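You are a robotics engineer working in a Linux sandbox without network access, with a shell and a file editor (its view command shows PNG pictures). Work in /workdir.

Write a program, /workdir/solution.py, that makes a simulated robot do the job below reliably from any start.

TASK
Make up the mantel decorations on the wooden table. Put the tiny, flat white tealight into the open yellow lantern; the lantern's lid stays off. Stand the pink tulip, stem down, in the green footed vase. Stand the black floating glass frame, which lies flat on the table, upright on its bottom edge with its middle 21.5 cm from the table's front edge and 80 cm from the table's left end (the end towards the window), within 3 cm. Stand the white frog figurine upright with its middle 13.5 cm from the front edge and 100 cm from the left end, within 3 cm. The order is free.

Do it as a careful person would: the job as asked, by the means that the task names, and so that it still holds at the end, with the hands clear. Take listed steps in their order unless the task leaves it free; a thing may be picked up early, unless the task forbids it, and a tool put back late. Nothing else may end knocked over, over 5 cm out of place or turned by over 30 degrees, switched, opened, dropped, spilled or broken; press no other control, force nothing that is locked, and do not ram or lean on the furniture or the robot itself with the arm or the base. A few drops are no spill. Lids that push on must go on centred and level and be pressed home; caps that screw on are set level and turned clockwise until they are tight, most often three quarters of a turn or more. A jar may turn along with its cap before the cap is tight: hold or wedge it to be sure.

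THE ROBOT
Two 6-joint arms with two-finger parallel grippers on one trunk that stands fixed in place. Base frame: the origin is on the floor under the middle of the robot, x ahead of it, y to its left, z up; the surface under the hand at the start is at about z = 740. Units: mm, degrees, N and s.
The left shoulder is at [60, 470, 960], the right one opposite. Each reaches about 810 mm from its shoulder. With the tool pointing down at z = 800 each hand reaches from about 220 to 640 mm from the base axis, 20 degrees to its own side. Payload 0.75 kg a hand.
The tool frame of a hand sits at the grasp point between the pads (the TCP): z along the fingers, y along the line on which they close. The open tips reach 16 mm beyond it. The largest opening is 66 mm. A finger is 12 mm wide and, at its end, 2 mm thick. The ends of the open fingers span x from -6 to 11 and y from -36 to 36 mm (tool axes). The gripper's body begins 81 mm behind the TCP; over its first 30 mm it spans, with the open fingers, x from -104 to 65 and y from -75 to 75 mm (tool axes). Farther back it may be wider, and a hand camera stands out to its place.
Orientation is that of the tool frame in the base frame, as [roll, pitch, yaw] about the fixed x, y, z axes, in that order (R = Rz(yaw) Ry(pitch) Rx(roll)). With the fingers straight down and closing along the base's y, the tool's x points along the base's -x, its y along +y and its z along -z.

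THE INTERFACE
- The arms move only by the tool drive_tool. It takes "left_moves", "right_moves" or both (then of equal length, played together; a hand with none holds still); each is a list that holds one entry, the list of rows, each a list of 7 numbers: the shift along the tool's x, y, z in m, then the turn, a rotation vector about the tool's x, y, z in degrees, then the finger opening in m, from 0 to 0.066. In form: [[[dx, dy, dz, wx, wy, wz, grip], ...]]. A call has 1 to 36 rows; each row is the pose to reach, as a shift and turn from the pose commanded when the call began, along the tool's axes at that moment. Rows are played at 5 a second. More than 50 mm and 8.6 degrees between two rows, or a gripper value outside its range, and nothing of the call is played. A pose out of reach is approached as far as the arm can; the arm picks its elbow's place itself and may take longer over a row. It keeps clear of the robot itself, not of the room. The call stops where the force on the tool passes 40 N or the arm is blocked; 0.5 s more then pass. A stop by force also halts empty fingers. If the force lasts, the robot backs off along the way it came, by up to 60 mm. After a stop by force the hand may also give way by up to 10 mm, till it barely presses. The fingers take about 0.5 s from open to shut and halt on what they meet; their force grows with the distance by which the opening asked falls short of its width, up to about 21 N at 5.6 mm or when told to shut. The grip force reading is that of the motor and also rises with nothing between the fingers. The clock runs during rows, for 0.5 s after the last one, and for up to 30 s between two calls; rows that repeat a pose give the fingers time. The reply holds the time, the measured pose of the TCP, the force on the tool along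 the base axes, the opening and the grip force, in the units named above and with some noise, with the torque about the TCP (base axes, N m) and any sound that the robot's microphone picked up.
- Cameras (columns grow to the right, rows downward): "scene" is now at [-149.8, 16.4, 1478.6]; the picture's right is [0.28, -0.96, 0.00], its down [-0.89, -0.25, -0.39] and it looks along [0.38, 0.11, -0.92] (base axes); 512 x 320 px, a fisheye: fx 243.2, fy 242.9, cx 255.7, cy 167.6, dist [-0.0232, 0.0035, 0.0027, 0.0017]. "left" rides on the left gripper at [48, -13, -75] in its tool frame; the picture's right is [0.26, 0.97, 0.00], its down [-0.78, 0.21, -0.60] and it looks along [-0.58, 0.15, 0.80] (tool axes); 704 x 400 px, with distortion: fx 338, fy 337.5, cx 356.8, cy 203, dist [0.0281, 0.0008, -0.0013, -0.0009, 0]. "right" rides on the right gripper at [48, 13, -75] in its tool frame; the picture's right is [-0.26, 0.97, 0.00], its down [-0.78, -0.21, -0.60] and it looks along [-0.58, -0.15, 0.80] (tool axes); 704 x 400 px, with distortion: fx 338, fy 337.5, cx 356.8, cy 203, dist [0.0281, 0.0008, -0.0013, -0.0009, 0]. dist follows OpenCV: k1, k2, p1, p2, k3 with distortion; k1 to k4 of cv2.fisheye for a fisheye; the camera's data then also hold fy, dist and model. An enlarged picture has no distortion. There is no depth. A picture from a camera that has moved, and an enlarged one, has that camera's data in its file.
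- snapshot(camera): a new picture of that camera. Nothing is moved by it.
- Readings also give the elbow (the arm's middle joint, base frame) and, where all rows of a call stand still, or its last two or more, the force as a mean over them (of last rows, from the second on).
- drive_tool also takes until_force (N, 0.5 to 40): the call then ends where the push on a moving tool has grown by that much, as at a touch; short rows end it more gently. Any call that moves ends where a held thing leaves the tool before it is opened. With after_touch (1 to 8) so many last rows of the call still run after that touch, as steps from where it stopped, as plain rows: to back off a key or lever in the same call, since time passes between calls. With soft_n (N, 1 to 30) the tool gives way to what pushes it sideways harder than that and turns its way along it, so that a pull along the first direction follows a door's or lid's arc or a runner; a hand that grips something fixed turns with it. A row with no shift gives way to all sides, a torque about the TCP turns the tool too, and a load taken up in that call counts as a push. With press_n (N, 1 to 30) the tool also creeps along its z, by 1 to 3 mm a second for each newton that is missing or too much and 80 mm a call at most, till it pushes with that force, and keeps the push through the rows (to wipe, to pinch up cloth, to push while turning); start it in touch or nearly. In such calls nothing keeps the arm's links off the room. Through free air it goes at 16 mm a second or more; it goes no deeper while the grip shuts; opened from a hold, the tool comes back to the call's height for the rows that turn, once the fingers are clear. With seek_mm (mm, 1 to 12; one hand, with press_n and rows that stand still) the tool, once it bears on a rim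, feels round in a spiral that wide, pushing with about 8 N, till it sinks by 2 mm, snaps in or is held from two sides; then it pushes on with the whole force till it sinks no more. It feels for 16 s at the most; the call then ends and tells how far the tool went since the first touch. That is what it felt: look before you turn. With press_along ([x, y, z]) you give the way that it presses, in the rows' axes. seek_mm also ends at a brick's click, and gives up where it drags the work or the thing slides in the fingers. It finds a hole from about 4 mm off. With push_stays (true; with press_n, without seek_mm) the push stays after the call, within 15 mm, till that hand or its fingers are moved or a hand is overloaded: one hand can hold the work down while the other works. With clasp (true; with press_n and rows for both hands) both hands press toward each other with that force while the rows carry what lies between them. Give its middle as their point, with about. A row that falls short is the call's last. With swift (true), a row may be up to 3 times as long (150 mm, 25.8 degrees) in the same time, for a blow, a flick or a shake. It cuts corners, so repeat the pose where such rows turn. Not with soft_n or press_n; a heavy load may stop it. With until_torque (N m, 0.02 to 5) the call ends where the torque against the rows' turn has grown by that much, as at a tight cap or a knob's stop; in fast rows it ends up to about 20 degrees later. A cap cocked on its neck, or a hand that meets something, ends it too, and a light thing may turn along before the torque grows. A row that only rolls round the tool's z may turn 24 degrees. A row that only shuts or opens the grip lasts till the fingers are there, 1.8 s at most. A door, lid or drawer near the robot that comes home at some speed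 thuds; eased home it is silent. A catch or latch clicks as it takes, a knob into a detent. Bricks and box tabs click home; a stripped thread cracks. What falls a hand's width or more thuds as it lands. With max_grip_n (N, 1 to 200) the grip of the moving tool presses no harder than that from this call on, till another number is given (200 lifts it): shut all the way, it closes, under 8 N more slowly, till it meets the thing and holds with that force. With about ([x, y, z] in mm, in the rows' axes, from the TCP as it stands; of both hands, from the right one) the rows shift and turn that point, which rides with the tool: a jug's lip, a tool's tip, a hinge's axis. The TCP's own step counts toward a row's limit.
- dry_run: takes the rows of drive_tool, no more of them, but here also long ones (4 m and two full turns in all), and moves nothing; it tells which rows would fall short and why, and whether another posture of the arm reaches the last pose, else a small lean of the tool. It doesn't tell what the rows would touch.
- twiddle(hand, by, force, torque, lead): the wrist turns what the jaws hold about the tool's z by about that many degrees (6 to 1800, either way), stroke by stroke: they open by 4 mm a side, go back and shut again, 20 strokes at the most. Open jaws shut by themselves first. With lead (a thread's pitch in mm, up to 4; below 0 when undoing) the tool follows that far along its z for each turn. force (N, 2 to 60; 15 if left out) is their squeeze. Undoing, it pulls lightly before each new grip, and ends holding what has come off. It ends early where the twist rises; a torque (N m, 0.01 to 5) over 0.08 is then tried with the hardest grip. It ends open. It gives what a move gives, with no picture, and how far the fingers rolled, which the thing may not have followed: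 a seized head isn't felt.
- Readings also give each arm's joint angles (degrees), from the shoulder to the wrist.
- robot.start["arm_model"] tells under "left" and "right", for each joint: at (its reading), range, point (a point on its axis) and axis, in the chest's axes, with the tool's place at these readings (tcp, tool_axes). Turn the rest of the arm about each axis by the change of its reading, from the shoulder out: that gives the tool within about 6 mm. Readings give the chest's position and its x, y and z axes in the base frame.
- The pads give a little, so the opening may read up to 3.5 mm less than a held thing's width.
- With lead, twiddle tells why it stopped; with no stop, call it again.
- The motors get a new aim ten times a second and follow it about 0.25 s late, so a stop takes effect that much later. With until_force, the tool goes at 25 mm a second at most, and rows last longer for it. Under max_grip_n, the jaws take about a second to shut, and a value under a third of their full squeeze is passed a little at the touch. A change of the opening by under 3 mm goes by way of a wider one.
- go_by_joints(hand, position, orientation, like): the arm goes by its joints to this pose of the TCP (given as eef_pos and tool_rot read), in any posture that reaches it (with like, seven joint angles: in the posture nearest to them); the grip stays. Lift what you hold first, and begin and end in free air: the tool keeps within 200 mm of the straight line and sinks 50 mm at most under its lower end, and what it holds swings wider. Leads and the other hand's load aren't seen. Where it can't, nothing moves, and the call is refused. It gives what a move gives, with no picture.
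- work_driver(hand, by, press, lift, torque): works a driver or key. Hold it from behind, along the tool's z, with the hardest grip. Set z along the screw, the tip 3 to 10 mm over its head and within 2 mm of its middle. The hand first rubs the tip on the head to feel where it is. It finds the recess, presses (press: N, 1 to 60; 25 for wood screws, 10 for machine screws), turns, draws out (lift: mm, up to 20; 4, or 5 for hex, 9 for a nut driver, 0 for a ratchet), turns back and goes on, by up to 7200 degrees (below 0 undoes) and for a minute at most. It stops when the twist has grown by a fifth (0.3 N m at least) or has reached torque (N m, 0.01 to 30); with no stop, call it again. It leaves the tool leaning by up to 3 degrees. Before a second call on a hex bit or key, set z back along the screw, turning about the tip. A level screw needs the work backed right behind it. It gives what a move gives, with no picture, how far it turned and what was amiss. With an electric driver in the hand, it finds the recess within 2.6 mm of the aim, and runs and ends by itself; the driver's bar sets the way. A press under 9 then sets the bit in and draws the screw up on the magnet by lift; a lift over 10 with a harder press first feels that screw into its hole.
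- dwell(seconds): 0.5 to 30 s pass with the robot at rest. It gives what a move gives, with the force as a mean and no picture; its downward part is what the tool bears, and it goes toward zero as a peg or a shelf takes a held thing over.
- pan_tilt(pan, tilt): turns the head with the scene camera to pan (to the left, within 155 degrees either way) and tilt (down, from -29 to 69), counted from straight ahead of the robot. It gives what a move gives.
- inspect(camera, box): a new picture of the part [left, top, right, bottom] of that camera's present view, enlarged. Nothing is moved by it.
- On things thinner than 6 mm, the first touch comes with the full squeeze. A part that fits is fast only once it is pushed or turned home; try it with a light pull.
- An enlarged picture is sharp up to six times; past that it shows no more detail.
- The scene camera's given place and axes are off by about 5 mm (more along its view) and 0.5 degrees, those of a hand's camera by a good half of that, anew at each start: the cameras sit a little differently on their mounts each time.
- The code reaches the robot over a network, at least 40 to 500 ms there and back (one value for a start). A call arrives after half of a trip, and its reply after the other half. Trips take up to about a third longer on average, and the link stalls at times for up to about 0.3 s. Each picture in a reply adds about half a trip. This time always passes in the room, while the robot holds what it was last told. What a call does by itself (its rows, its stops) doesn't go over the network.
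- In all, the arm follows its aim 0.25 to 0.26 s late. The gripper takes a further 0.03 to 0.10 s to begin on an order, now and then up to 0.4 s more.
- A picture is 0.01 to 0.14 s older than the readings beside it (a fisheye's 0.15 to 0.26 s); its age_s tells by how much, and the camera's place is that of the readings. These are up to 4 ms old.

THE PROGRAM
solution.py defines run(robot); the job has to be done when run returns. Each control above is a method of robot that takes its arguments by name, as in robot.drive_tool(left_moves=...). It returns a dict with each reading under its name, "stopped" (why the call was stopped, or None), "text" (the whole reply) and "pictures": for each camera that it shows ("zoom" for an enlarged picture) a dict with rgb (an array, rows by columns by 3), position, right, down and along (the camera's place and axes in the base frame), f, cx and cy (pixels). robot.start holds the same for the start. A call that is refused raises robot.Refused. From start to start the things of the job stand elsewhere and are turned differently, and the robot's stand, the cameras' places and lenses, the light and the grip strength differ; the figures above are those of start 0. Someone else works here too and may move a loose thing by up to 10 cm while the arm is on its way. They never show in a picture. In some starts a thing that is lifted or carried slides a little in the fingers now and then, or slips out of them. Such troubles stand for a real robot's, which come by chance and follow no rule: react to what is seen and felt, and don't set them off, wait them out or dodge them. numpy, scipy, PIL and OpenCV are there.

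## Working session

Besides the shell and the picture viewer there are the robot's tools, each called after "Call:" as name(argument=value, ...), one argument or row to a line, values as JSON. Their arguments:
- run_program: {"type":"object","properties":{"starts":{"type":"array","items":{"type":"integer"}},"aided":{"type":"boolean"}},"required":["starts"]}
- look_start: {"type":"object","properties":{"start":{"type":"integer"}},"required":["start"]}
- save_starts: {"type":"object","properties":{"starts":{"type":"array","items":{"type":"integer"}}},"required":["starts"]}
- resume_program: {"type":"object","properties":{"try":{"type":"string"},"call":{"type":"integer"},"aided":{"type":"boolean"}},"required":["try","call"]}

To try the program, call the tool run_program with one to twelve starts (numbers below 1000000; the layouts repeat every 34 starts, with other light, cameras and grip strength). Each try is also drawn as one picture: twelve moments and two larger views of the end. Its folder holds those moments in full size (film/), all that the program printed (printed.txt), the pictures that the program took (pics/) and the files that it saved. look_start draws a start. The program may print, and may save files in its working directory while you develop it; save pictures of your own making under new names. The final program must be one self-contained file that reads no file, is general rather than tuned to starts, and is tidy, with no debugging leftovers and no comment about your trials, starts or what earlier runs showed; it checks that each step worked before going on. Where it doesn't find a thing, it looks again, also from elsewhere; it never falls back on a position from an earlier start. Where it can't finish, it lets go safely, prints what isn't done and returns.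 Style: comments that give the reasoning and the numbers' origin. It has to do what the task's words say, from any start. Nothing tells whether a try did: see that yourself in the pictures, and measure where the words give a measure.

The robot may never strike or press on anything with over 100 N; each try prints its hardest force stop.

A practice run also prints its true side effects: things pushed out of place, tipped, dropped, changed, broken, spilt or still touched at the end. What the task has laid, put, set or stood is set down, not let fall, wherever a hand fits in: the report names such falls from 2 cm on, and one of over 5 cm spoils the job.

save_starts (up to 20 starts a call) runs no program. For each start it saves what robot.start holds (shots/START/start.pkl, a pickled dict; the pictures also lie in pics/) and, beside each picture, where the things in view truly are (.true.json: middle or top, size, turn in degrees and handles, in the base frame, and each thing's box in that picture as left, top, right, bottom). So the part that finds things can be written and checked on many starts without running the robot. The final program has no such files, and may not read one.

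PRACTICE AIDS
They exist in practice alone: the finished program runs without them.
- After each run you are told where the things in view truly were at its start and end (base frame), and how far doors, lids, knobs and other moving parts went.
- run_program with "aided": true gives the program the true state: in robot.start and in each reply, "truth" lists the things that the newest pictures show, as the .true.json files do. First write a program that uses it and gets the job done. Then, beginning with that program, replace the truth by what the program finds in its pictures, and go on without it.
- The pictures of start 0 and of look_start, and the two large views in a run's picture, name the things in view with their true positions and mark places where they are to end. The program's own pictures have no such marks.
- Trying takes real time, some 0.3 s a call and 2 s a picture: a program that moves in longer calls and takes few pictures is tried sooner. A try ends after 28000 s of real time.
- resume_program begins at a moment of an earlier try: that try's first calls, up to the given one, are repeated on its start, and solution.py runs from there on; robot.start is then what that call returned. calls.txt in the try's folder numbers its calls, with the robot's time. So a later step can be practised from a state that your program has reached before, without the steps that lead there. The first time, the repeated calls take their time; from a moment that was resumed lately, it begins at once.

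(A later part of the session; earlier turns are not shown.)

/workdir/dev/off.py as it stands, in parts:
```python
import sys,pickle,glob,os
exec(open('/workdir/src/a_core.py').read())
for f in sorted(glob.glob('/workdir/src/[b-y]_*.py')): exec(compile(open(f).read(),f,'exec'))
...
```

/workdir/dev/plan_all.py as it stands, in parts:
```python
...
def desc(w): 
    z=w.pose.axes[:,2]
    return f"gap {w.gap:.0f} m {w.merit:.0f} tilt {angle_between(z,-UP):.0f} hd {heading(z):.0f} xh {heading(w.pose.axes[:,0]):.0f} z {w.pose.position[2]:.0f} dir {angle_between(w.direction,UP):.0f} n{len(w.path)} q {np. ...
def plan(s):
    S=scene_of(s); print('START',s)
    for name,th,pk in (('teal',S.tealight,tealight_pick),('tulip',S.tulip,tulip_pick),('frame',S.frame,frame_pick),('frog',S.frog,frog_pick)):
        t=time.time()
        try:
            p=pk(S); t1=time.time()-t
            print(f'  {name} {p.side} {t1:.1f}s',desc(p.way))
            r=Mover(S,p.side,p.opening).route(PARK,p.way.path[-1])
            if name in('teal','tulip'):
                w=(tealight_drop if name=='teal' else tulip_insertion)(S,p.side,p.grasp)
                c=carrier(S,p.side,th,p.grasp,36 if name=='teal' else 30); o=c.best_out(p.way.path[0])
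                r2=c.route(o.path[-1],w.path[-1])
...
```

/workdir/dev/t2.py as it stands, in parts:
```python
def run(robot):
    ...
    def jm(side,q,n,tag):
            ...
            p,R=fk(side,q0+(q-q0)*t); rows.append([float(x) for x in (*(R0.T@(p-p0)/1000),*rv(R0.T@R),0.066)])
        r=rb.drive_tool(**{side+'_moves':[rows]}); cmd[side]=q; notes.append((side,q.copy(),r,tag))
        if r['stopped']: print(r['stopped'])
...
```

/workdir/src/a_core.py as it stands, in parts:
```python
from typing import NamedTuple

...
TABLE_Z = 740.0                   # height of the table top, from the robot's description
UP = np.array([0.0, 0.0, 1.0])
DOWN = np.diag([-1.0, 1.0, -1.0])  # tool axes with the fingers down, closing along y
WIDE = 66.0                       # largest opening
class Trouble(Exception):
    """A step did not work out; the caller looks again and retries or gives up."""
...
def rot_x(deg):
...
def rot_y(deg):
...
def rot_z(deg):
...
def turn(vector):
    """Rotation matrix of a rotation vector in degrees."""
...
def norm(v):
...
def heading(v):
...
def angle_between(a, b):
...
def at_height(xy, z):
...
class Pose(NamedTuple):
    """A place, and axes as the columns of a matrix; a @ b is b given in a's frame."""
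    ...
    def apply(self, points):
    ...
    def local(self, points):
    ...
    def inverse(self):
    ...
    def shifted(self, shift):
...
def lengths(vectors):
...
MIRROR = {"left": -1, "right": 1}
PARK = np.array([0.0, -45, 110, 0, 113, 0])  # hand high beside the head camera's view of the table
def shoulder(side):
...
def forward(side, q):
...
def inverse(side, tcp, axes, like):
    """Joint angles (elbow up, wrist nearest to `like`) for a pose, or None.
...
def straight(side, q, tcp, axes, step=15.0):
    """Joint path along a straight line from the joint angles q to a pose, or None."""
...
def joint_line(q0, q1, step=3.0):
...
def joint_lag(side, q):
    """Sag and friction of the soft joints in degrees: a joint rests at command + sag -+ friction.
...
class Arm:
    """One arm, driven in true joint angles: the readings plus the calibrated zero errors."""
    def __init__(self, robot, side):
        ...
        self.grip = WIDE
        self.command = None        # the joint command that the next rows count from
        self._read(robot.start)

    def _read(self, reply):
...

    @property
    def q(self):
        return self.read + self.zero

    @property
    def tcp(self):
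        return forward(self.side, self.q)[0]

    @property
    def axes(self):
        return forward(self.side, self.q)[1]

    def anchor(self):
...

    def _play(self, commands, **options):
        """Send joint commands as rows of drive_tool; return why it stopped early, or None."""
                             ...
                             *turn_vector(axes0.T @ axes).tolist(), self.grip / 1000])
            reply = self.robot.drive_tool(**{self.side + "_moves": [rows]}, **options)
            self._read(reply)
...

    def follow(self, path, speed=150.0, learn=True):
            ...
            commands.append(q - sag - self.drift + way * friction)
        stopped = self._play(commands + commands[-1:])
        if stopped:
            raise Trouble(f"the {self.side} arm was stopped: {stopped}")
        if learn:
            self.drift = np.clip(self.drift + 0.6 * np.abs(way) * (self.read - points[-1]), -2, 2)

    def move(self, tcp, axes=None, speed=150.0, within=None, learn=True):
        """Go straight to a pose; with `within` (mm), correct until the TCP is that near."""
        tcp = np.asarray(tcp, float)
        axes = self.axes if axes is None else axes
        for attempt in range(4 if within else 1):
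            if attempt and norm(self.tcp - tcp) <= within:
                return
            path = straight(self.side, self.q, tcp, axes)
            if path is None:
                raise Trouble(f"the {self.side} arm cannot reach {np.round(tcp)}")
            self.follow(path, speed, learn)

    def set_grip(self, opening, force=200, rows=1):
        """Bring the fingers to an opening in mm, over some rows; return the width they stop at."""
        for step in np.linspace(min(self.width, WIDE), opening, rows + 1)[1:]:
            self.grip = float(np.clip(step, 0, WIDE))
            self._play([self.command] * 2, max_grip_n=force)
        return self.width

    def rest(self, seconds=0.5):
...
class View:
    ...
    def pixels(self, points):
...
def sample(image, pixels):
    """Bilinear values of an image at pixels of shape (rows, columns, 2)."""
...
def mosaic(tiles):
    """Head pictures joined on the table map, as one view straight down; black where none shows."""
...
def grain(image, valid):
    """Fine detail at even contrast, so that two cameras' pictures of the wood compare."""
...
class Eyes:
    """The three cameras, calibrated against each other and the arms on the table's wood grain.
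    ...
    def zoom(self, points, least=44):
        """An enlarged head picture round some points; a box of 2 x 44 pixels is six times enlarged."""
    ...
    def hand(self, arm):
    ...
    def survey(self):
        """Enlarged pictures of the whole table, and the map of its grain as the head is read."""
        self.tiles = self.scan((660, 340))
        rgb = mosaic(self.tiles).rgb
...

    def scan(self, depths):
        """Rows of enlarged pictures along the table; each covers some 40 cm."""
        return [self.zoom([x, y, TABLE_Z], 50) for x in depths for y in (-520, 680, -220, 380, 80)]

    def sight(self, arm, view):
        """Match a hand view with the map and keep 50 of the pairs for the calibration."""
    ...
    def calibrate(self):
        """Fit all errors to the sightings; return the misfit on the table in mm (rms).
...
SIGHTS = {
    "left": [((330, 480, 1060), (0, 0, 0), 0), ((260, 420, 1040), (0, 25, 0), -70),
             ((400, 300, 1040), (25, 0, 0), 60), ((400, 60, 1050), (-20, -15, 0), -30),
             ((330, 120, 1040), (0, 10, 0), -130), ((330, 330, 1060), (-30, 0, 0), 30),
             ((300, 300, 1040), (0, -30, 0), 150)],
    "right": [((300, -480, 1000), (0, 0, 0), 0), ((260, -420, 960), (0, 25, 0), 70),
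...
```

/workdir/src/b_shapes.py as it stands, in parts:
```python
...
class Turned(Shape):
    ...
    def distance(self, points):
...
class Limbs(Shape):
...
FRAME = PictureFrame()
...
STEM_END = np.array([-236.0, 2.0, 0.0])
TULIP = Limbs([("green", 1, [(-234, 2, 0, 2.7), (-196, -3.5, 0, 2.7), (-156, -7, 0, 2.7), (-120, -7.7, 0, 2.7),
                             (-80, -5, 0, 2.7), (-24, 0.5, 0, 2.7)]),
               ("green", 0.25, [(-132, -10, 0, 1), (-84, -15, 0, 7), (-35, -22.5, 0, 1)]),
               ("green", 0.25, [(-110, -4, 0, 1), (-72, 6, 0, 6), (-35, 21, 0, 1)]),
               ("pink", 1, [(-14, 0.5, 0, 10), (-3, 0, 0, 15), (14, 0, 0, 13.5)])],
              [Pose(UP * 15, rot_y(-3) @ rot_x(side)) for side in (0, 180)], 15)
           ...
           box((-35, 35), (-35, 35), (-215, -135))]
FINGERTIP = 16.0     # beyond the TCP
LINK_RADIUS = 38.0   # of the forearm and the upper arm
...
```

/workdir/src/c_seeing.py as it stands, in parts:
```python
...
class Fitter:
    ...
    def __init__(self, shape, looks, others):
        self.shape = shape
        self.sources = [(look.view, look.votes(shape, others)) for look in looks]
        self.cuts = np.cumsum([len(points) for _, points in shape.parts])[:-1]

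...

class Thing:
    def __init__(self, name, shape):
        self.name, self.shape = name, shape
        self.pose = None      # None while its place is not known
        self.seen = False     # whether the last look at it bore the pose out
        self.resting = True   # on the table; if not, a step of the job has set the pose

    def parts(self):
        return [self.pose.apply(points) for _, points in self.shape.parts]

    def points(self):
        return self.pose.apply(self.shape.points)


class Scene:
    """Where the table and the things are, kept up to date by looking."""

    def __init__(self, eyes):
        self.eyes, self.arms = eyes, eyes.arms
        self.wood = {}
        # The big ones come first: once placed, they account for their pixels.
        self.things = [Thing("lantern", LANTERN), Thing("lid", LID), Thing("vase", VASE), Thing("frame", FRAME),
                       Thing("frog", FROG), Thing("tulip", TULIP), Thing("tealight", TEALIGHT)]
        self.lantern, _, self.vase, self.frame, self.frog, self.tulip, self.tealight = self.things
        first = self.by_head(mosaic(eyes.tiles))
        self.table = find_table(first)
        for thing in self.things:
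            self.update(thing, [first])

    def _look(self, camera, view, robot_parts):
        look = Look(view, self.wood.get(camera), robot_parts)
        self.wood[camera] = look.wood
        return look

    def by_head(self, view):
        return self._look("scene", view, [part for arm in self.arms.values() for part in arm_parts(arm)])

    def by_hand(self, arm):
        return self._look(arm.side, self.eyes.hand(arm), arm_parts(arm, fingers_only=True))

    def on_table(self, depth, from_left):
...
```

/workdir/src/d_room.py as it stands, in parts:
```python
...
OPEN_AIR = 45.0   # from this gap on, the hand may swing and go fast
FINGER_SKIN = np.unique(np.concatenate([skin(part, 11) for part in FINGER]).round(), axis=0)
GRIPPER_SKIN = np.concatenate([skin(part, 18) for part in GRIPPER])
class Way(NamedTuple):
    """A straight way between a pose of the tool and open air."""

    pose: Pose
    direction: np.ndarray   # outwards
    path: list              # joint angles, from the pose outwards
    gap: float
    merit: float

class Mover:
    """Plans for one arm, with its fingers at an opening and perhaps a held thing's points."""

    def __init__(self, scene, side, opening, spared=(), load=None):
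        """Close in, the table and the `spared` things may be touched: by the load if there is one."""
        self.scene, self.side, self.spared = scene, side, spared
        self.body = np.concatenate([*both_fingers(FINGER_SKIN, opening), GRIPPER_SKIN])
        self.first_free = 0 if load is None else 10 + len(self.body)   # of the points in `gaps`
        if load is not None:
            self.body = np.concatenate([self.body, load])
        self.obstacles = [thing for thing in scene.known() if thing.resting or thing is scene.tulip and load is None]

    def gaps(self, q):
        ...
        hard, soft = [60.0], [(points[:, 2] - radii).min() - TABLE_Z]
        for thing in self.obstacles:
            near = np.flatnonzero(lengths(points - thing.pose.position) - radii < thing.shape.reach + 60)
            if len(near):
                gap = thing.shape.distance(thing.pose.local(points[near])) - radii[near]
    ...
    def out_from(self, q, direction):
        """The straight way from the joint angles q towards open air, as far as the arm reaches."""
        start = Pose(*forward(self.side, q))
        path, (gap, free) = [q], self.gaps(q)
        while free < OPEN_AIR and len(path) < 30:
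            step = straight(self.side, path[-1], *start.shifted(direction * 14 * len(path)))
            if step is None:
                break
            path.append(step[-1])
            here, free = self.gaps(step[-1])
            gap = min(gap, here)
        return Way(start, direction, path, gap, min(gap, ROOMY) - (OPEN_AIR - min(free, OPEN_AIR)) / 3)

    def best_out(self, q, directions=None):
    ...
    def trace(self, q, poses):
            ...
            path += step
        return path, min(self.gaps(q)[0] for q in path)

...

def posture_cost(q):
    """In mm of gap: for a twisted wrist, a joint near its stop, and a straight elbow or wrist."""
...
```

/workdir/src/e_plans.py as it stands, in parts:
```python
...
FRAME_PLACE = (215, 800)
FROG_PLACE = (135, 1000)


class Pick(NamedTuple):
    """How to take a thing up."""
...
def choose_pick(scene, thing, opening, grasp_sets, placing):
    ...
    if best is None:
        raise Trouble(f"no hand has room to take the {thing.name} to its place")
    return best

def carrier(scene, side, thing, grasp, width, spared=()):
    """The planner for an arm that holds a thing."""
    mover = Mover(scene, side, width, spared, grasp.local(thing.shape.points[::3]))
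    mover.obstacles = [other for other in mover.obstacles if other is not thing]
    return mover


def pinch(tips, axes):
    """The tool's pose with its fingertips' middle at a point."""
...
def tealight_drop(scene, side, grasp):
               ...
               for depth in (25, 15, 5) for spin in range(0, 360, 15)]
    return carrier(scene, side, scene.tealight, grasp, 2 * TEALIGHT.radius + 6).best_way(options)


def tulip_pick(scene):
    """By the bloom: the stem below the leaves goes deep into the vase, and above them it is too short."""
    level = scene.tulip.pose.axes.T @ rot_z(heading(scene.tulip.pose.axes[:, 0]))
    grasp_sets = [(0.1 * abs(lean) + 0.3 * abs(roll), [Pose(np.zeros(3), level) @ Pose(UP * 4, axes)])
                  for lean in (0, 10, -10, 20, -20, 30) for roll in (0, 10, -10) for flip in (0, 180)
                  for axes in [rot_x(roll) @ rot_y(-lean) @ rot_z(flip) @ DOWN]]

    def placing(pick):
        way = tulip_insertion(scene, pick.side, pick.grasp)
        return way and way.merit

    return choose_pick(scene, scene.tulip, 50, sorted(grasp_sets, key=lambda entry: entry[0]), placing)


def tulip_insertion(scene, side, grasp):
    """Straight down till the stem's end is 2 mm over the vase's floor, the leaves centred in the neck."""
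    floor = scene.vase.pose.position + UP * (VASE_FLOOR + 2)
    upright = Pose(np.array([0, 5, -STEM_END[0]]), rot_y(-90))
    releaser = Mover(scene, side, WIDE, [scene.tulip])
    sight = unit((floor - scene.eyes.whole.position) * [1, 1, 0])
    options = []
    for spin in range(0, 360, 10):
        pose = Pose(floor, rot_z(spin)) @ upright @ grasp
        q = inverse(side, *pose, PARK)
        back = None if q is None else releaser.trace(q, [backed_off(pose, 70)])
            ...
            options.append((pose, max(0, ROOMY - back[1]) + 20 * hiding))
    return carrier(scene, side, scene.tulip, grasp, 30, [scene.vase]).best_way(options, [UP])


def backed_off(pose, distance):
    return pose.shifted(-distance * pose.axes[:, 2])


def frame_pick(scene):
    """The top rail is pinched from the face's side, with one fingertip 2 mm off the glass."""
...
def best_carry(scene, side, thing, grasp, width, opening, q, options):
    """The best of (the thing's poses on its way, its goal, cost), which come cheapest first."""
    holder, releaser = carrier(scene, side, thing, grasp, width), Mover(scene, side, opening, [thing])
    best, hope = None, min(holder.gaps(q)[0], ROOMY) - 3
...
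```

View /workdir/pics/a.png

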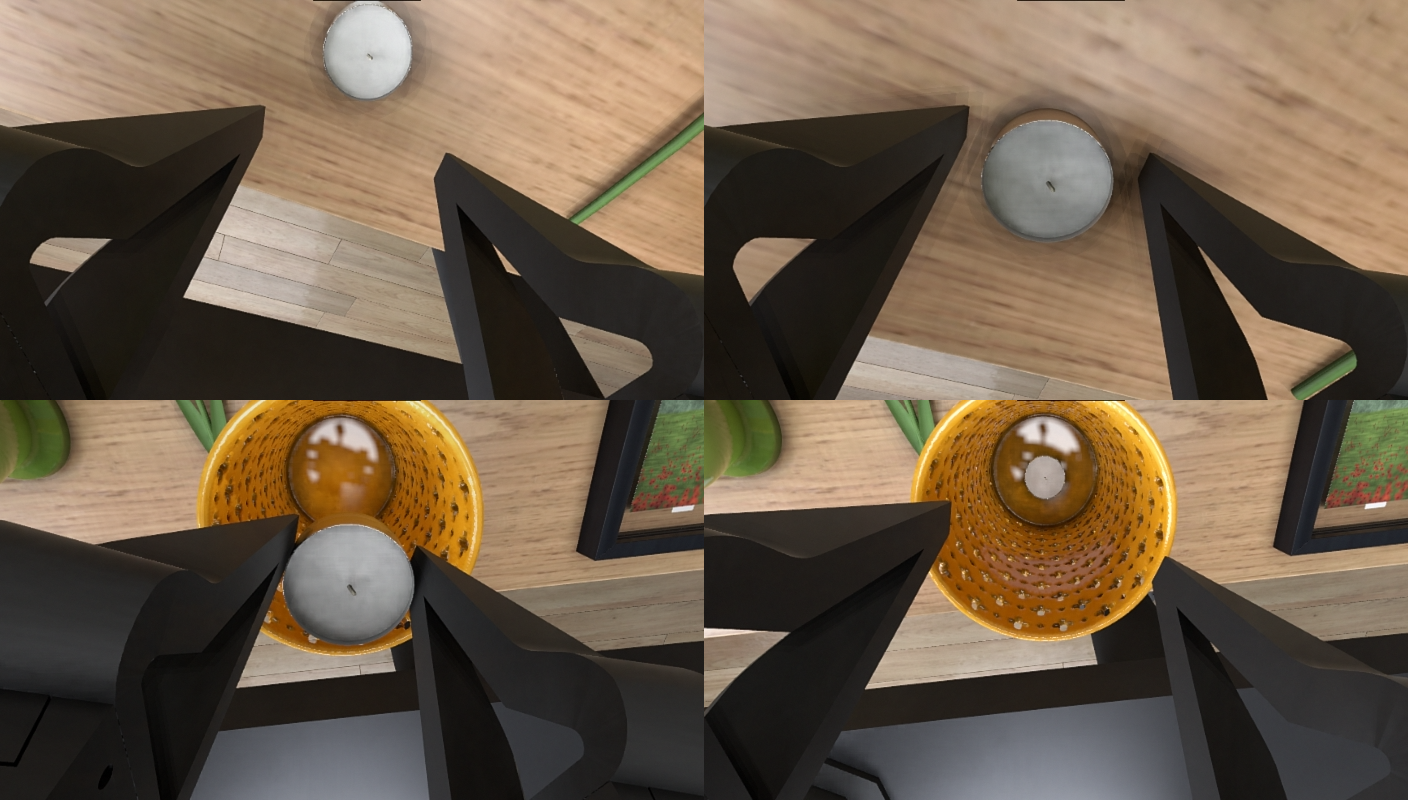

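```bash
cd /workdir && python - <<'EOF'
import re
def sub(path, old, new, count=1):
    s=open(path).read()
    assert s.count(old)>=1, (path, old)
    open(path,'w').write(s.replace(old,new,count))
A='src/a_core.py'
sub(A,'''        self.command = None        # the joint command that the next rows count from
''','''        self.command = None        # the joint command that the next rows count from
        self.trail = []            # true joint angles passed since the last grasp
''')
sub(A,'''    @property
    def axes(self):
        return forward(self.side, self.q)[1]

    def anchor(self):
        """Make the command known, at the start and after a stop, by sending the arm where it is."""
        self.command = self.read - joint_lag(self.side, self.read)[0] - self.drift
''','''    @property
    def pose(self):
        return Pose(*forward(self.side, self.q))

    def anchor(self, q=None):
        """Make the command known, at the start and after a stop, by sending the arm where it is.

        With true joint angles q, the arm goes there by its joints instead.
        """
        read = self.read if q is None else q - self.zero
        self.command = read - joint_lag(self.side, read)[0] - self.drift
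''')
sub(A,'''        stopped = self._play(commands + commands[-1:])
        if stopped:
            raise Trouble(f"the {self.side} arm was stopped: {stopped}")
        if learn:
            self.drift = np.clip(self.drift + 0.6 * np.abs(way) * (self.read - points[-1]), -2, 2)

    def move(self, tcp, axes=None, speed=150.0, within=None, learn=True):
        """Go straight to a pose; with `within` (mm), correct until the TCP is that near."""
        tcp = np.asarray(tcp, float)
        axes = self.axes if axes is None else axes
        for attempt in range(4 if within else 1):
            if attempt and norm(self.tcp - tcp) <= within:
                return
            path = straight(self.side, self.q, tcp, axes)
            if path is None:
                raise Trouble(f"the {self.side} arm cannot reach {np.round(tcp)}")
            self.follow(path, speed, learn)

    def set_grip(self, opening, force=200, rows=1):
        """Bring the fingers to an opening in mm, over some rows; return the width they stop at."""
        for step in np.linspace(min(self.width, WIDE), opening, rows + 1)[1:]:
            self.grip = float(np.clip(step, 0, WIDE))
            self._play([self.command] * 2, max_grip_n=force)
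        return self.width
''','''        stopped = self._play(commands + commands[-1:])
        if stopped:
            self.trail += path[:int(np.argmin([norm(q - self.q) for q in path]))]
            raise Trouble(f"the {self.side} arm was stopped: {stopped}")
        self.trail += path
        miss = self.read - points[-1]
        if learn and np.abs(miss).max() < 3:   # more is no sag: a contact, or another posture
            self.drift = np.clip(self.drift + 0.6 * np.abs(way) * miss, -2, 2)

    def move(self, pose, speed=150.0, within=None, learn=True):
        """Go straight to a pose; with `within` (mm), correct until the TCP is that near."""
        for _ in range(3 if within else 1):
            if within and norm(self.tcp - pose.position) <= within:
                return
            path = straight(self.side, self.q, *pose)
            if path is None:
                raise Trouble(f"the {self.side} arm cannot reach {np.round(pose.position)}")
            self.follow(path, speed, learn)

    def set_grip(self, opening):
        """Tell the fingers an opening in mm; return the width they stop at."""
        self.grip = float(np.clip(opening, 0, WIDE))
        self._play([self.command] * 2)
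        return self.width
''')
sub(A,"    def _play(self, commands, **options):","    def _play(self, commands):")
sub(A,'''[rows]}, **options)''','''[rows]})''')
sub(A,'''        self.tiles = self.scan((660, 340))''','''        self.tiles = self.scan()''')
sub(A,'''    def scan(self, depths):
        """Rows of enlarged pictures along the table; each covers some 40 cm."""
        return [self.zoom([x, y, TABLE_Z], 50) for x in depths for y in (-520, 680, -220, 380, 80)]''','''    def scan(self):
        """Two rows of enlarged pictures along the table; each covers some 40 cm."""
        return [self.zoom([x, y, TABLE_Z], 50) for x in (660, 340) for y in (-520, 680, -220, 380, 80)]''')

C='src/c_seeing.py'
s=open(C).read()
s=s[:s.index('class Thing:')]+'''class Thing:
    def __init__(self, name, shape):
        self.name, self.shape = name, shape
        self.pose = None      # None while its place is not known
        self.seen = False     # whether the last look at it bore the pose out
        self.resting = True   # on the table; if not, it is in a hand or in its vessel

    def parts(self):
        return [self.pose.apply(points) for _, points in self.shape.parts]

    def points(self):
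        return self.pose.apply(self.shape.points)


class Scene:
    """Where the table and the things are, kept up to date by looking."""

    def __init__(self, eyes):
        self.eyes, self.arms = eyes, eyes.arms
        self.wood = {}
        # The big ones come first: once placed, they account for their pixels.
        self.things = [Thing("lantern", LANTERN), Thing("lid", LID), Thing("vase", VASE), Thing("frame", FRAME),
                       Thing("frog", FROG), Thing("tulip", TULIP), Thing("tealight", TEALIGHT)]
        self.lantern, _, self.vase, self.frame, self.frog, self.tulip, self.tealight = self.things
        self.table = find_table(self.by_head(mosaic(eyes.tiles)))

    def _look(self, camera, view, robot_parts):
        look = Look(view, self.wood.get(camera), robot_parts)
        self.wood[camera] = look.wood
        return look

    def by_head(self, view):
        return self._look("scene", view, [part for arm in self.arms.values() for part in arm_parts(arm)])

    def by_hand(self, arm):
        return self._look(arm.side, self.eyes.hand(arm), arm_parts(arm, fingers_only=True))

    def on_table(self, depth, from_left):
        return self.table.apply([depth, -from_left, 0])

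    def known(self):
        return [thing for thing in self.things if thing.pose is not None]

    def fitter(self, thing, looks, shape=None):
        return Fitter(shape or thing.shape, looks, [other for other in self.known() if other is not thing])

    def update(self, thing, looks):
        """Find a thing on the table in these looks, first where it was, then anywhere."""
        fitter, matches, gone = self.fitter(thing, looks), [], False
        thing.seen = False
        if thing.pose is not None:
            before = fitter.judge(thing.pose)
            if before.seen < 0.25:   # hidden: nothing speaks against its place
                return
            matches, gone = [fitter.settle(thing.pose)], before.seen > 0.4 and before.purity < 0.5
        if not any(match.good and match.purity > 0.82 for match in matches):
            corners = np.array([self.on_table(-10, 1600), self.on_table(430, 0)])[:, :2]
            matches += fitter.sweep(corners.min(0), corners.max(0))
        matches = [match for match in matches if match.good]
        if matches:
            thing.pose, thing.seen = max(matches, key=lambda m: m.score * (1 - 2 * m.spill)).pose, True
        elif gone:
            thing.pose = None

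    def look_round(self, points, arm=None, radius=260):
        """Look at some points and the things within a radius of them, by the head and perhaps a hand."""
        points = np.atleast_2d(points)
        near = [thing for thing in self.known() if thing.resting
                and lengths((points - thing.pose.position)[:, :2]).min() < radius]
        shown = np.concatenate([points] + [thing.points() for thing in near])
        looks = [self.by_head(self.eyes.zoom(np.r_[shown + [60, 60, 0], shown - [60, 60, 0]]))]
        looks += [self.by_hand(arm)] if arm else []
        for thing in self.things:
            if thing in near or thing.pose is None:
                self.update(thing, looks)
        return looks

    def look_everywhere(self):
        looks = [self.by_head(mosaic(self.eyes.scan()))]
        for thing in self.things:
            if thing.resting:
                self.update(thing, looks)

    def fit_held_tulip(self, arm, looks):
        """How the tulip sits in the fingers: it can pivot between the pads, and slide along them."""
        fitter, (tcp, axes) = self.fitter(self.tulip, looks), arm.pose
        pivoted = [self.tulip.pose.turned(turn(axes[:, 1] * angle), tcp) for angle in np.arange(-90, 91, 1.5)]
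        still = np.zeros(3)   # 0.4 degrees are 1 mm at the middle of the stem
        moves = np.array([np.r_[axes[:, 0], still], np.r_[axes[:, 2], still], np.r_[axes[:, 1] / 4, still],
                          np.r_[still, 0.4 * axes[:, 1]], np.r_[still, 0.4 * axes[:, 2]]])
        starts = [self.tulip.pose, max(pivoted, key=fitter.score)]
        return max((fitter.polish(pose, moves, tcp) for pose in starts), key=lambda match: match.score)

    def tulip_in_vase(self):
        """Whether the bloom shows over the vase, at its distance from the floor of it."""
        floor = self.vase.pose.position + UP * VASE_FLOOR
        upright = Pose(floor - UP * STEM_END[0], rot_y(-90))
        neck = floor + UP * 60   # it leans on the neck and the foot slides the other way
        fitter = self.fitter(self.tulip, self.look_round([upright.position], radius=60), BLOOM)
        leans = [upright.turned(turn((a, b, 0)), neck) for a in range(-24, 25, 4) for b in range(-24, 25, 4)]
        match = fitter.polish(max(leans, key=fitter.score), np.eye(6)[3:5] * 0.3, neck)
        if match.good:
            self.tulip.pose = match.pose
        return match.good

    def tealight_in_lantern(self, look):
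        """Whether, seen from above, a disc of nearly the tealight's size hides the yellow floor."""
        grid = np.mgrid[-50:51, -50:51].reshape(2, -1).T
        points = self.lantern.pose.position + np.c_[grid, np.full(len(grid), 20)]
        pale = np.where(look.robot, np.float32(0), -colour_votes("yellow", look.tone))
        floor = sample(pale, look.view.pixels(points).reshape(101, 101, 2))
        disc = cv2.getStructuringElement(cv2.MORPH_ELLIPSE, (31, 31)).astype(np.float32)
        share = cv2.filter2D(floor, -1, disc / disc.sum()).ravel()
        return share[lengths(grid) < 35].max() > 0.8
'''
open(C,'w').write(s)
sub(C,'''        self.sources = [(look.view, look.votes(shape, others)) for look in looks]
''','''        self.sources = [(look.view, look.votes(shape, others)) for look in looks]
''')

B='src/b_shapes.py'
sub(B,'''TULIP = Limbs([("green", 1, [(-234, 2, 0, 2.7), (-196, -3.5, 0, 2.7), (-156, -7, 0, 2.7), (-120, -7.7, 0, 2.7),
                             (-80, -5, 0, 2.7), (-24, 0.5, 0, 2.7)]),
''','''STEM = [(-234, 2, 0, 2.7), (-196, -3.5, 0, 2.7), (-156, -7, 0, 2.7), (-120, -7.7, 0, 2.7), (-80, -5, 0, 2.7),
        (-24, 0.5, 0, 2.7)]
PETALS = ("pink", 1, [(-14, 0.5, 0, 10), (-3, 0, 0, 15), (14, 0, 0, 13.5)])
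BLOOM = Limbs([PETALS], [], 15)
TULIP = Limbs([("green", 1, STEM),
''')
sub(B,'''               ("pink", 1, [(-14, 0.5, 0, 10), (-3, 0, 0, 15), (14, 0, 0, 13.5)])],''','''               PETALS],''')

D='src/d_room.py'
sub(D,'''    """A straight way between a pose of the tool and open air."""

    pose: Pose
    direction: np.ndarray   # outwards
    path: list              # joint angles, from the pose outwards
''','''    """A way between a pose of the tool and open air."""

    pose: Pose
    path: list   # joint angles, from the pose outwards in steps of STEP
''')
sub(D,'''FINGER_SKIN =''','''STEP = 16.0       # between the poses of a way that are checked
FINGER_SKIN =''')
sub(D,'''    """Plans for one arm, with its fingers at an opening and perhaps a held thing's points."""

    def __init__(self, scene, side, opening, spared=(), load=None):
        """Close in, the table and the `spared` things may be touched: by the load if there is one."""
        self.scene, self.side, self.spared = scene, side, spared
        self.body = np.concatenate([*both_fingers(FINGER_SKIN, opening), GRIPPER_SKIN])
        self.first_free = 0 if load is None else 10 + len(self.body)   # of the points in `gaps`
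        if load is not None:
            self.body = np.concatenate([self.body, load])
        self.obstacles = [thing for thing in scene.known() if thing.resting or thing is scene.tulip and load is None]
''','''    """Plans for one arm, with its fingers at an opening and perhaps a load held with some grasp."""

    def __init__(self, scene, side, opening, spared=(), load=None, grasp=None):
        """Close in, the table and the `spared` things may be touched: by the load if there is one."""
        self.scene, self.side, self.spared, self.load = scene, side, spared, load
        self.body = np.concatenate([*both_fingers(FINGER_SKIN, opening), GRIPPER_SKIN])
        self.first_free = 10 + len(self.body) if load else 0   # of the points in `gaps`
        if load:
            self.body = np.concatenate([self.body, grasp.local(load.shape.points[::3])])
''')
sub(D,'''        for thing in self.obstacles:
            near = np.flatnonzero(lengths(points - thing.pose.position) - radii < thing.shape.reach + 60)
            if len(near):''','''        for thing in self.scene.known():
            near = np.flatnonzero(lengths(points - thing.pose.position) - radii < thing.shape.reach + 60)
            if len(near) and thing is not self.load:''')
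sub(D,'''        """The straight way from the joint angles q towards open air, as far as the arm reaches."""
        start = Pose(*forward(self.side, q))
        path, (gap, free) = [q], self.gaps(q)
        while free < OPEN_AIR and len(path) < 30:
            step = straight(self.side, path[-1], *start.shifted(direction * 14 * len(path)))
            if step is None:
                break
            path.append(step[-1])
            here, free = self.gaps(step[-1])
            gap = min(gap, here)
        return Way(start, direction, path, gap, min(gap, ROOMY) - (OPEN_AIR - min(free, OPEN_AIR)) / 3)
''','''        """The way from the joint angles q towards open air, as far as the arm reaches.

        Fingers that straddle a thing first draw back along themselves.
        """
        start = pose = Pose(*forward(self.side, q))
        path, (gap, free) = [q], self.gaps(q)
        while free < OPEN_AIR and len(path) < 28:
            straddling = len(path) == 1 and self.spared and not self.load
            pose = backed_off(pose, STEP) if straddling else pose.shifted(direction * STEP)
            step = straight(self.side, path[-1], *pose)
            if step is None:
                break
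            path.append(step[-1])
            here, free = self.gaps(step[-1])
            gap = min(gap, here)
        return Way(start, path, gap, min(gap, ROOMY) - (OPEN_AIR - min(free, OPEN_AIR)) / 3)
''')
sub(D,'''        return path, min(self.gaps(q)[0] for q in path)''','''        return path, min(self.gaps(q)[0] for q in path[1:])''')
sub(D,'''def posture_cost(q):''','''def backed_off(pose, distance):
    return pose.shifted(-distance * pose.axes[:, 2])


def posture_cost(q):''')

E='src/e_plans.py'
sub(E,'''def carrier(scene, side, thing, grasp, width, spared=()):
    """The planner for an arm that holds a thing."""
    mover = Mover(scene, side, width, spared, grasp.local(thing.shape.points[::3]))
    mover.obstacles = [other for other in mover.obstacles if other is not thing]
    return mover


''','')
sub(E,"carrier(scene, side, scene.tealight, grasp, 2 * TEALIGHT.radius + 6)","Mover(scene, side, 2 * TEALIGHT.radius + 6, (), scene.tealight, grasp)")
sub(E,"carrier(scene, side, scene.tulip, grasp, 30, [scene.vase])","Mover(scene, side, 30, [scene.vase], scene.tulip, grasp)")
sub(E,"carrier(scene, side, thing, grasp, width)","Mover(scene, side, width, (), thing, grasp)")
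sub(E,'''def backed_off(pose, distance):
    return pose.shifted(-distance * pose.axes[:, 2])


''','''def stem_pick(scene):
    """By the bare stem, to lay the tulip elsewhere. It lies so low that the tips go to the table."""
    tulip = scene.tulip
    level = rot_z(heading(tulip.pose.axes[:, 0]))
    grasp_sets = []
    for along in (-150, -170, -190, -210):   # the nearer to the bloom, the better it is balanced
        spot = tulip.pose.apply([along, np.interp(along, *np.array(STEM).T[:2]), 0])
        for lean in (0, 15, -15, 30, 45):
            tips = at_height(spot, TABLE_Z + corner_dip(lean))
            grasp_sets.append((0.1 * abs(lean) + 0.08 * (-150 - along),
                               [tulip.pose.inverse() @ pinch(tips, level @ rot_y(-lean) @ rot_z(flip) @ DOWN)
                                for flip in (0, 180)]))
    berths = tulip_berths(scene, tulip.pose)

    def placing(pick):
        way = tulip_laying(scene, pick.side, pick.grasp, berths)
        return way and way.merit

    return choose_pick(scene, tulip, 26, sorted(grasp_sets, key=lambda entry: entry[0]), placing)


def tulip_berths(scene, start):
    """Poses on the table in which the bloom can be taken with room to spare, each with its cost."""
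    taker = Mover(scene, sides_by_nearness(scene.vase)[0], BLOOM_OPENING, [scene.tulip])
    lying = Pose(at_height(start.position, TABLE_Z), rot_z(heading(start.axes[:, 0]))).inverse() @ start
    spots = [Pose(scene.on_table(depth, from_left), rot_z(yaw)) for depth in range(40, 281, 40)
             for from_left in range(100, 1100, 50) for yaw in range(0, 360, 30)]
    berths = []
    for spot in spots:
        points = (spot @ lying).apply(TULIP.points[::8])
        if not 20 < scene.table.local(points)[:, 0].min() < scene.table.local(points)[:, 0].max() < 280:
            continue
        if any(thing.shape.distance(thing.pose.local(points)).min() < ROOMY
               for thing in scene.known() if thing is not scene.tulip):
            continue
        postures = [inverse(taker.side, *spot @ Pose(UP * 19, rot_z(flip) @ DOWN), PARK) for flip in (0, 180)]
        room = max((min(taker.gaps(q)[0], 30) - posture_cost(q) for q in postures if q is not None), default=0)
        if room > 10:
            berths.append((spot @ lying, (30 - room) / 2 + 0.005 * norm(spot.position - start.position)))
    return sorted(berths, key=lambda berth: berth[1])[:60]


def tulip_laying(scene, side, grasp, berths):
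    return Mover(scene, side, 26, (), scene.tulip, grasp).best_way([(pose @ grasp, cost) for pose, cost in berths])


''')
s=open(E).read()
a=s.index('def tulip_pick'); b=s.index('def tulip_insertion')
s=s[:a]+'''def tulip_pick(scene):
    """By the bloom: the stem below the leaves goes deep into the vase, and between them fingers catch.

    The tips go as far past the bloom's middle as the table allows, 11 mm at the most.
    """
    tulip = scene.tulip
    level = rot_z(heading(tulip.pose.axes[:, 0]))
    grasp_sets = []
    for along, lean, roll, flip in product((0, -7), (0, 10, -10, 20, -20, 30), (0, 8, -8, 15, -15), (0, 180)):
        pose = pinch(tulip.pose.apply([along, 0, 0]), level @ rot_x(roll) @ rot_y(-lean) @ rot_z(flip) @ DOWN)
        lowest = min(pose.apply(finger)[:, 2].min() for finger in both_fingers(FINGER[0], BLOOM_OPENING))
        past = min(11, (lowest - TABLE_Z - 1.5) / -pose.axes[2, 2])
        if past > 5.5:
            grasp_sets.append((0.1 * abs(lean) + 0.25 * abs(roll) - 0.3 * along,
                               [tulip.pose.inverse() @ backed_off(pose, -past)]))

    def placing(pick):
        way = tulip_insertion(scene, pick.side, pick.grasp)
        return way and way.merit

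    return choose_pick(scene, tulip, BLOOM_OPENING, sorted(grasp_sets, key=lambda entry: entry[0]), placing)


'''+s[b:]
s=s.replace('''FROG_PLACE = (135, 1000)
''','''FROG_PLACE = (135, 1000)
BLOOM_OPENING = 44.0   # 7 mm on each side of the bloom
''')
s+='''

def overhead(scene, side, point, height):
    """The way to where the hand camera is straight above a point and has it ahead of the fingers."""
    axes = [rot_z(spin) @ rot_y(15) @ DOWN for spin in range(0, 360, 30)]
    poses = [Pose(at_height(point, height), a) @ Pose(-HAND_CAMERA) for a in axes]
    return Mover(scene, side, WIDE).best_way([(pose, 0) for pose in poses], [UP])
'''
open(E,'w').write(s)
sub(B,'''FINGERTIP = 16.0 ''','''HAND_CAMERA = np.array([48.0, 0.0, -75.0])
FINGERTIP = 16.0 ''')
sub(A,'from typing import NamedTuple','from itertools import product\nfrom typing import NamedTuple')
EOF
cat > src/f_job.py <<'EOF'


# --------------------------------------------------------------------- job

def get_ready(robot):
    """Park the arms, then calibrate them and the cameras on the table's grain."""
    arms = {side: Arm(robot, side) for side in MIRROR}
    for arm in arms.values():
        arm.anchor()
        arm.follow(joint_line(arm.q, PARK))
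    eyes = Eyes(robot, arms)
    eyes.survey()
    for side, arm in arms.items():
        matched = 0
        for tcp, lean, spin in SIGHTS[side]:
            arm.follow(joint_line(arm.q, inverse(side, np.array(tcp, float), turn(lean) @ rot_z(spin) @ DOWN, arm.q)))
            matched += eyes.sight(arm, eyes.hand(arm))
        arm.follow(joint_line(arm.q, PARK))
        if matched < 3:   # fewer do not tell six zero errors from the camera's mounting
            raise Trouble(f"the {side} hand camera could not be calibrated")
    if eyes.calibrate() > 3:
        raise Trouble("the cameras do not agree about the table")
    return eyes


class Hold:
    """A thing in a hand."""

    def __init__(self, scene, arm, thing, opening):
        self.scene, self.arm, self.thing, self.opening = scene, arm, thing, opening
        self.width, self.source = arm.width, thing.pose
        self.grasp = thing.pose.inverse() @ arm.pose
        thing.resting, arm.trail = False, [arm.q]

    def mover(self, spared=()):
        return Mover(self.scene, self.arm.side, self.width + 6, spared, self.thing, self.grasp)

    @property
    def lost(self):
        return self.arm.width < self.width / 2 - 1

    def follow(self):
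        """Check that the thing is still there, and bring its pose up to date."""
        if self.lost:
            raise Trouble(f"the {self.thing.name} has slipped out of the fingers")
        self.thing.pose = self.arm.pose @ self.grasp.inverse()


class Job:
    """The four steps, each with its check, and the moves they are made of."""

    def __init__(self, eyes):
        self.arms, self.scene = eyes.arms, Scene(eyes)
        self.hold = None

    # Moving

    def leave(self, arm, mover):
        """Get out into open air."""
        if mover.gaps(arm.q)[1] < 30:
            arm.follow(mover.best_out(arm.q).path, 80)

    def go(self, arm, mover, goal):
        """Through open air to some joint angles."""
        self.leave(arm, mover)
        arm.follow(mover.route(arm.q, goal), 120 if self.hold else 150)
        if np.abs(arm.q - goal).max() > 10:   # rows are tool poses: the wrist may have gone the other way round
            arm.anchor(goal)
        if np.abs(arm.q - goal).max() > 10:
            raise Trouble(f"the {arm.side} arm did not take the planned posture")

    def park(self, but=None):
        for arm in self.arms.values():
            if arm is not but and np.abs(arm.q - PARK).max() > 6:
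                self.go(arm, Mover(self.scene, arm.side, arm.width), PARK)

    def come_in(self, arm, mover, way, target, halt, look):
        """Go along a way to its pose, with a look at its start and `halt` steps before its end.

        The way moves along with the target. Returns False where a look calls for a new plan:
        the target was moved, or something else has come too near.
        """
        planned, known, here = target.pose, set(self.scene.known()), len(way.path) - 1
        for stop in sorted({min(halt, here), 0} - {here} | {0}, reverse=True):
            if not look() or not known <= set(self.scene.known()):
                return False
            change = target.pose @ planned.inverse()
            poses = [change @ Pose(*forward(arm.side, q)) for q in way.path[here::-1]]
            ahead = mover.trace(arm.q, poses)
            if ahead is None or ahead[1] < min(way.gap, 8) - 3 or norm(poses[0].position - arm.tcp) > 12:
                return False
            last = max(stop, 1)   # the last step may end in a touch, and is not learnt from
            arm.follow(mover.trace(arm.q, poses[:max(here - last, 0) + 1])[0], 70)
            arm.move(poses[max(here - last, 0)], 40, within=1.2)
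            here = stop
        arm.move(poses[-1], 30, learn=False)
        return True

    # Finding

    def find(self, *things):
        """Make sure of some things' places: by a close look, a look over the table, then from above."""
        scene = self.scene
        if all(thing.pose is not None for thing in things):
            scene.look_round([thing.pose.position for thing in things])
            if all(thing.seen for thing in things):
                return
        self.park()
        scene.look_everywhere()
        for thing in things:
            spots = [scene.on_table(150, from_left) for from_left in range(250, 1500, 200)]
            if thing.pose is not None:
                spots = [thing.pose.position] + sorted(spots, key=lambda spot: norm(spot - thing.pose.position))
            for spot in spots:
                look = None if thing.seen else self.look_down(spot)
                for other in scene.things if look else ():
                    if other is thing or other.pose is None:
                        scene.update(other, [look])
            if not thing.seen:
                raise Trouble(f"the {thing.name} is not to be seen")

    def look_down(self, point):
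        """A hand camera's look from 15 cm above the lantern's height; None if no hand gets there."""
        for side in sorted(MIRROR, key=lambda side: norm(shoulder(side) - point)):
            way = overhead(self.scene, side, point, TABLE_Z + LANTERN.height + 150)
            if way is not None:
                arm = self.arms[side]
                self.park(but=arm)
                self.go(arm, Mover(self.scene, side, WIDE), way.path[-1])
                arm.set_grip(WIDE)
                return self.scene.by_hand(arm)
        return None

    # Taking and letting go

    def take(self, thing, planner, widths, *others):
        """Take a thing up, with a grip of a width within `widths`; `others` are needed for its plan."""
        scene = self.scene
        for _ in range(5):
            self.find(thing, *others)
            pick = planner(scene)
            arm, mover = self.arms[pick.side], Mover(scene, pick.side, pick.opening, [thing])
            self.park(but=arm)
            self.go(arm, Mover(scene, pick.side, max(arm.width, pick.opening)), pick.way.path[-1])
            arm.set_grip(pick.opening)

            def look():
                scene.look_round(arm.tcp, arm)
                return thing.pose is not None

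            if self.come_in(arm, mover, pick.way, thing, 3, look):
                break
        else:
            raise Trouble(f"the {thing.name} could not be approached")
        if not widths[0] <= arm.set_grip(0) <= widths[1]:
            width = arm.width
            self.open(arm, pick.opening)
            raise Trouble(f"the fingers closed to {width:.0f} mm: that is not the {thing.name}")
        self.hold = Hold(scene, arm, thing, pick.opening)
        return self.hold

    def open(self, arm, opening):
        """Ease the grip first, so that the thing settles between the fingers, then open."""
        if arm.grip == 0:
            arm.set_grip(arm.width + 5)
            arm.rest()
        for _ in range(3):
            if arm.set_grip(max(opening, arm.grip)) > opening - 4:
                return
        raise Trouble(f"the {arm.side} fingers do not open")

    def release(self, opening, back, resting=True):
        """Let the held thing go and draw the fingers back along themselves."""
        hold, self.hold = self.hold, None
        hold.thing.pose, hold.thing.resting = hold.arm.pose @ hold.grasp.inverse(), resting
        if resting:
            hold.thing.pose = nearest_rest(hold.thing)
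        pose = hold.arm.pose
        self.open(hold.arm, opening)
        hold.arm.move(backed_off(pose, back), 40, learn=False)

    def bring(self, vessel, planner, halt, look, spared=()):
        """Bring the held thing into a vessel, with new plans while the looks call for them."""
        hold = self.hold
        for _ in range(5):
            if vessel.pose is None:
                self.scene.look_everywhere()
            way = vessel.pose and planner(self.scene, hold.arm.side, hold.grasp)
            if way is None:
                break
            self.go(hold.arm, hold.mover(), way.path[-1])
            if self.come_in(hold.arm, hold.mover(spared), way, vessel, halt, look):
                hold.follow()
                return way
        raise Trouble(f"the {hold.thing.name} could not be brought to the {vessel.name}")

    def recover(self):
        """After trouble: put back what is still held, the way it came, and get the hands clear."""
        hold = self.hold
        if hold is not None:
            hold.arm.rest()
            try:
                if not hold.lost:
                    hold.arm.follow(hold.arm.trail[::-1], 80, learn=False)
            finally:
                self.release(hold.opening, STEP)
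        self.park()
        self.scene.look_everywhere()

    # The steps

    def put_tealight(self):
        scene = self.scene
        hold = self.take(scene.tealight, tealight_pick, (32, 42), scene.lantern)
        arm = hold.arm

        def look():
            hold.follow()
            scene.look_round(arm.tcp, arm, radius=150)
            return scene.lantern.pose is not None

        way = self.bring(scene.lantern, tealight_drop, 3, look)
        self.hold, scene.tealight.pose = None, scene.lantern.pose
        self.open(arm, hold.width + 5)
        arm.follow(way.path[1:], 70)

    def tealight_done(self):
        scene = self.scene
        if scene.tealight.resting and scene.tealight.pose is not None:
            return False
        self.find(scene.lantern)
        look = self.look_down(scene.lantern.pose.position)
        done = look is not None and scene.tealight_in_lantern(look)
        scene.tealight.resting, scene.tealight.pose = not done, scene.lantern.pose if done else None
        return done

    def look_at_tulip(self):
        """Measure the held tulip and what is under it; False if it sits otherwise than was planned."""
        scene, hold = self.scene, self.hold
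        hold.follow()
        before = scene.tulip.pose
        match = scene.fit_held_tulip(hold.arm, scene.look_round(before.apply([[0, 0, 0], STEM_END]), hold.arm, 120))
        if match.seen > 0.25 and match.purity < 0.5:
            raise Trouble("the tulip is not seen in the fingers")
        # The neck leaves 22 mm round the stem: a third of that may be used up.
        if match.good and norm((match.pose.apply(STEM_END) - before.apply(STEM_END))) > 7:
            scene.tulip.pose, hold.grasp = match.pose, match.pose.inverse() @ hold.arm.pose
            return False
        return True

    def move_tulip_aside(self):
        """Where the hand has no room at the bloom, take the stem and lay the tulip where it has."""
        scene = self.scene
        hold = self.take(scene.tulip, stem_pick, (0, 8), scene.vase)
        hold.arm.move(hold.arm.pose.shifted(UP * 2 * STEP), 40)
        self.look_at_tulip()
        way = tulip_laying(scene, hold.arm.side, hold.grasp, tulip_berths(scene, hold.source))
        if way is None:
            raise Trouble("there is no room to lay the tulip down")
        self.go(hold.arm, hold.mover(), way.path[-1])
        hold.arm.follow(way.path[:0:-1], 70)
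        hold.arm.move(way.pose, 30, learn=False)
        self.release(hold.opening, STEP)
        self.park()

    def put_tulip(self):
        scene = self.scene
        try:
            self.take(scene.tulip, tulip_pick, (20, 36), scene.vase)
        except NoRoom:
            self.move_tulip_aside()
            self.take(scene.tulip, tulip_pick, (20, 36), scene.vase)
        over_rim = int((VASE.height - VASE_FLOOR) / STEP) + 2
        self.bring(scene.vase, tulip_insertion, over_rim, self.look_at_tulip, [scene.vase])
        self.release(WIDE, 70, resting=False)

    def tulip_done(self):
        scene = self.scene
        if scene.tulip.resting and scene.tulip.pose is not None:
            return False
        self.park()
        self.find(scene.vase)
        done = scene.tulip_in_vase()
        scene.tulip.resting, scene.tulip.pose = not done, scene.tulip.pose if done else None
        return done

    def set_at_place(self, hold, planner, back):
        """Carry the held thing low to its place and set it down; the soft arm gives about 1 N a mm."""
        arm = hold.arm
        carry = planner(self.scene, arm.side, hold.grasp, arm.q, hold.source)
        if carry is None:
            raise Trouble(f"the way for the {hold.thing.name} is blocked")
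        arm.follow(carry.path, 60)
        hold.follow()
        arm.move((carry.goal @ hold.grasp).shifted(-2 * UP), 25, learn=False)
        self.release(hold.opening, back)

    def stands_at(self, thing, place, upright):
        """Within 18 mm: that leaves 12 of the task's 30 for the errors of the table's edges and the fit."""
        self.park()
        self.find(thing)
        return thing.pose.axes[2, upright] > 0.9 and norm((thing.pose.position - self.scene.on_table(*place))[:2]) < 18

    def put_frame(self):
        self.set_at_place(self.take(self.scene.frame, frame_pick, (12, 23)), frame_carry, 50)

    def frame_done(self):
        return self.stands_at(self.scene.frame, FRAME_PLACE, 1)

    def put_frog(self):
        self.set_at_place(self.take(self.scene.frog, frog_pick, (28, 50)), frog_carry, 50)

    def frog_done(self):
        return self.stands_at(self.scene.frog, FROG_PLACE, 2)

    def work(self):
        """Go over the steps until one round finds them all done; return those that are not.

        The tealight comes before the tall tulip, and the frame lies on the frog's place.
        """
        steps = {"the tealight into the lantern": (self.tealight_done, self.put_tealight),
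                 "the tulip into the vase": (self.tulip_done, self.put_tulip),
                 "the frame upright at its place": (self.frame_done, self.put_frame),
                 "the frog at its place": (self.frog_done, self.put_frog)}
        self.scene.look_everywhere()
        for last in [False] * 5 + [True]:
            left = []
            for name, (done, do) in steps.items():
                try:
                    if done():
                        continue
                    left.append(name)
                    if not last:
                        do()
                except Trouble as trouble:
                    print(f"Putting {name}: {trouble}.")
                    left += [name] * (name not in left)
                    self.recover()
            if not left:
                break
        self.park()
        return left


def run(robot):
    try:
        left = Job(get_ready(robot)).work()
    except (Trouble, robot.Refused) as trouble:
        print(f"The job is not finished: {trouble}.")
        return
    print("Not done: putting " + "; ".join(left) + "." if left else "All four decorations are in place.")
EOF
python - <<'EOF'
def sub(path, old, new, count=1):
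    s=open(path).read()
    assert s.count(old)>=1, (path, old)
    open(path,'w').write(s.replace(old,new,count))
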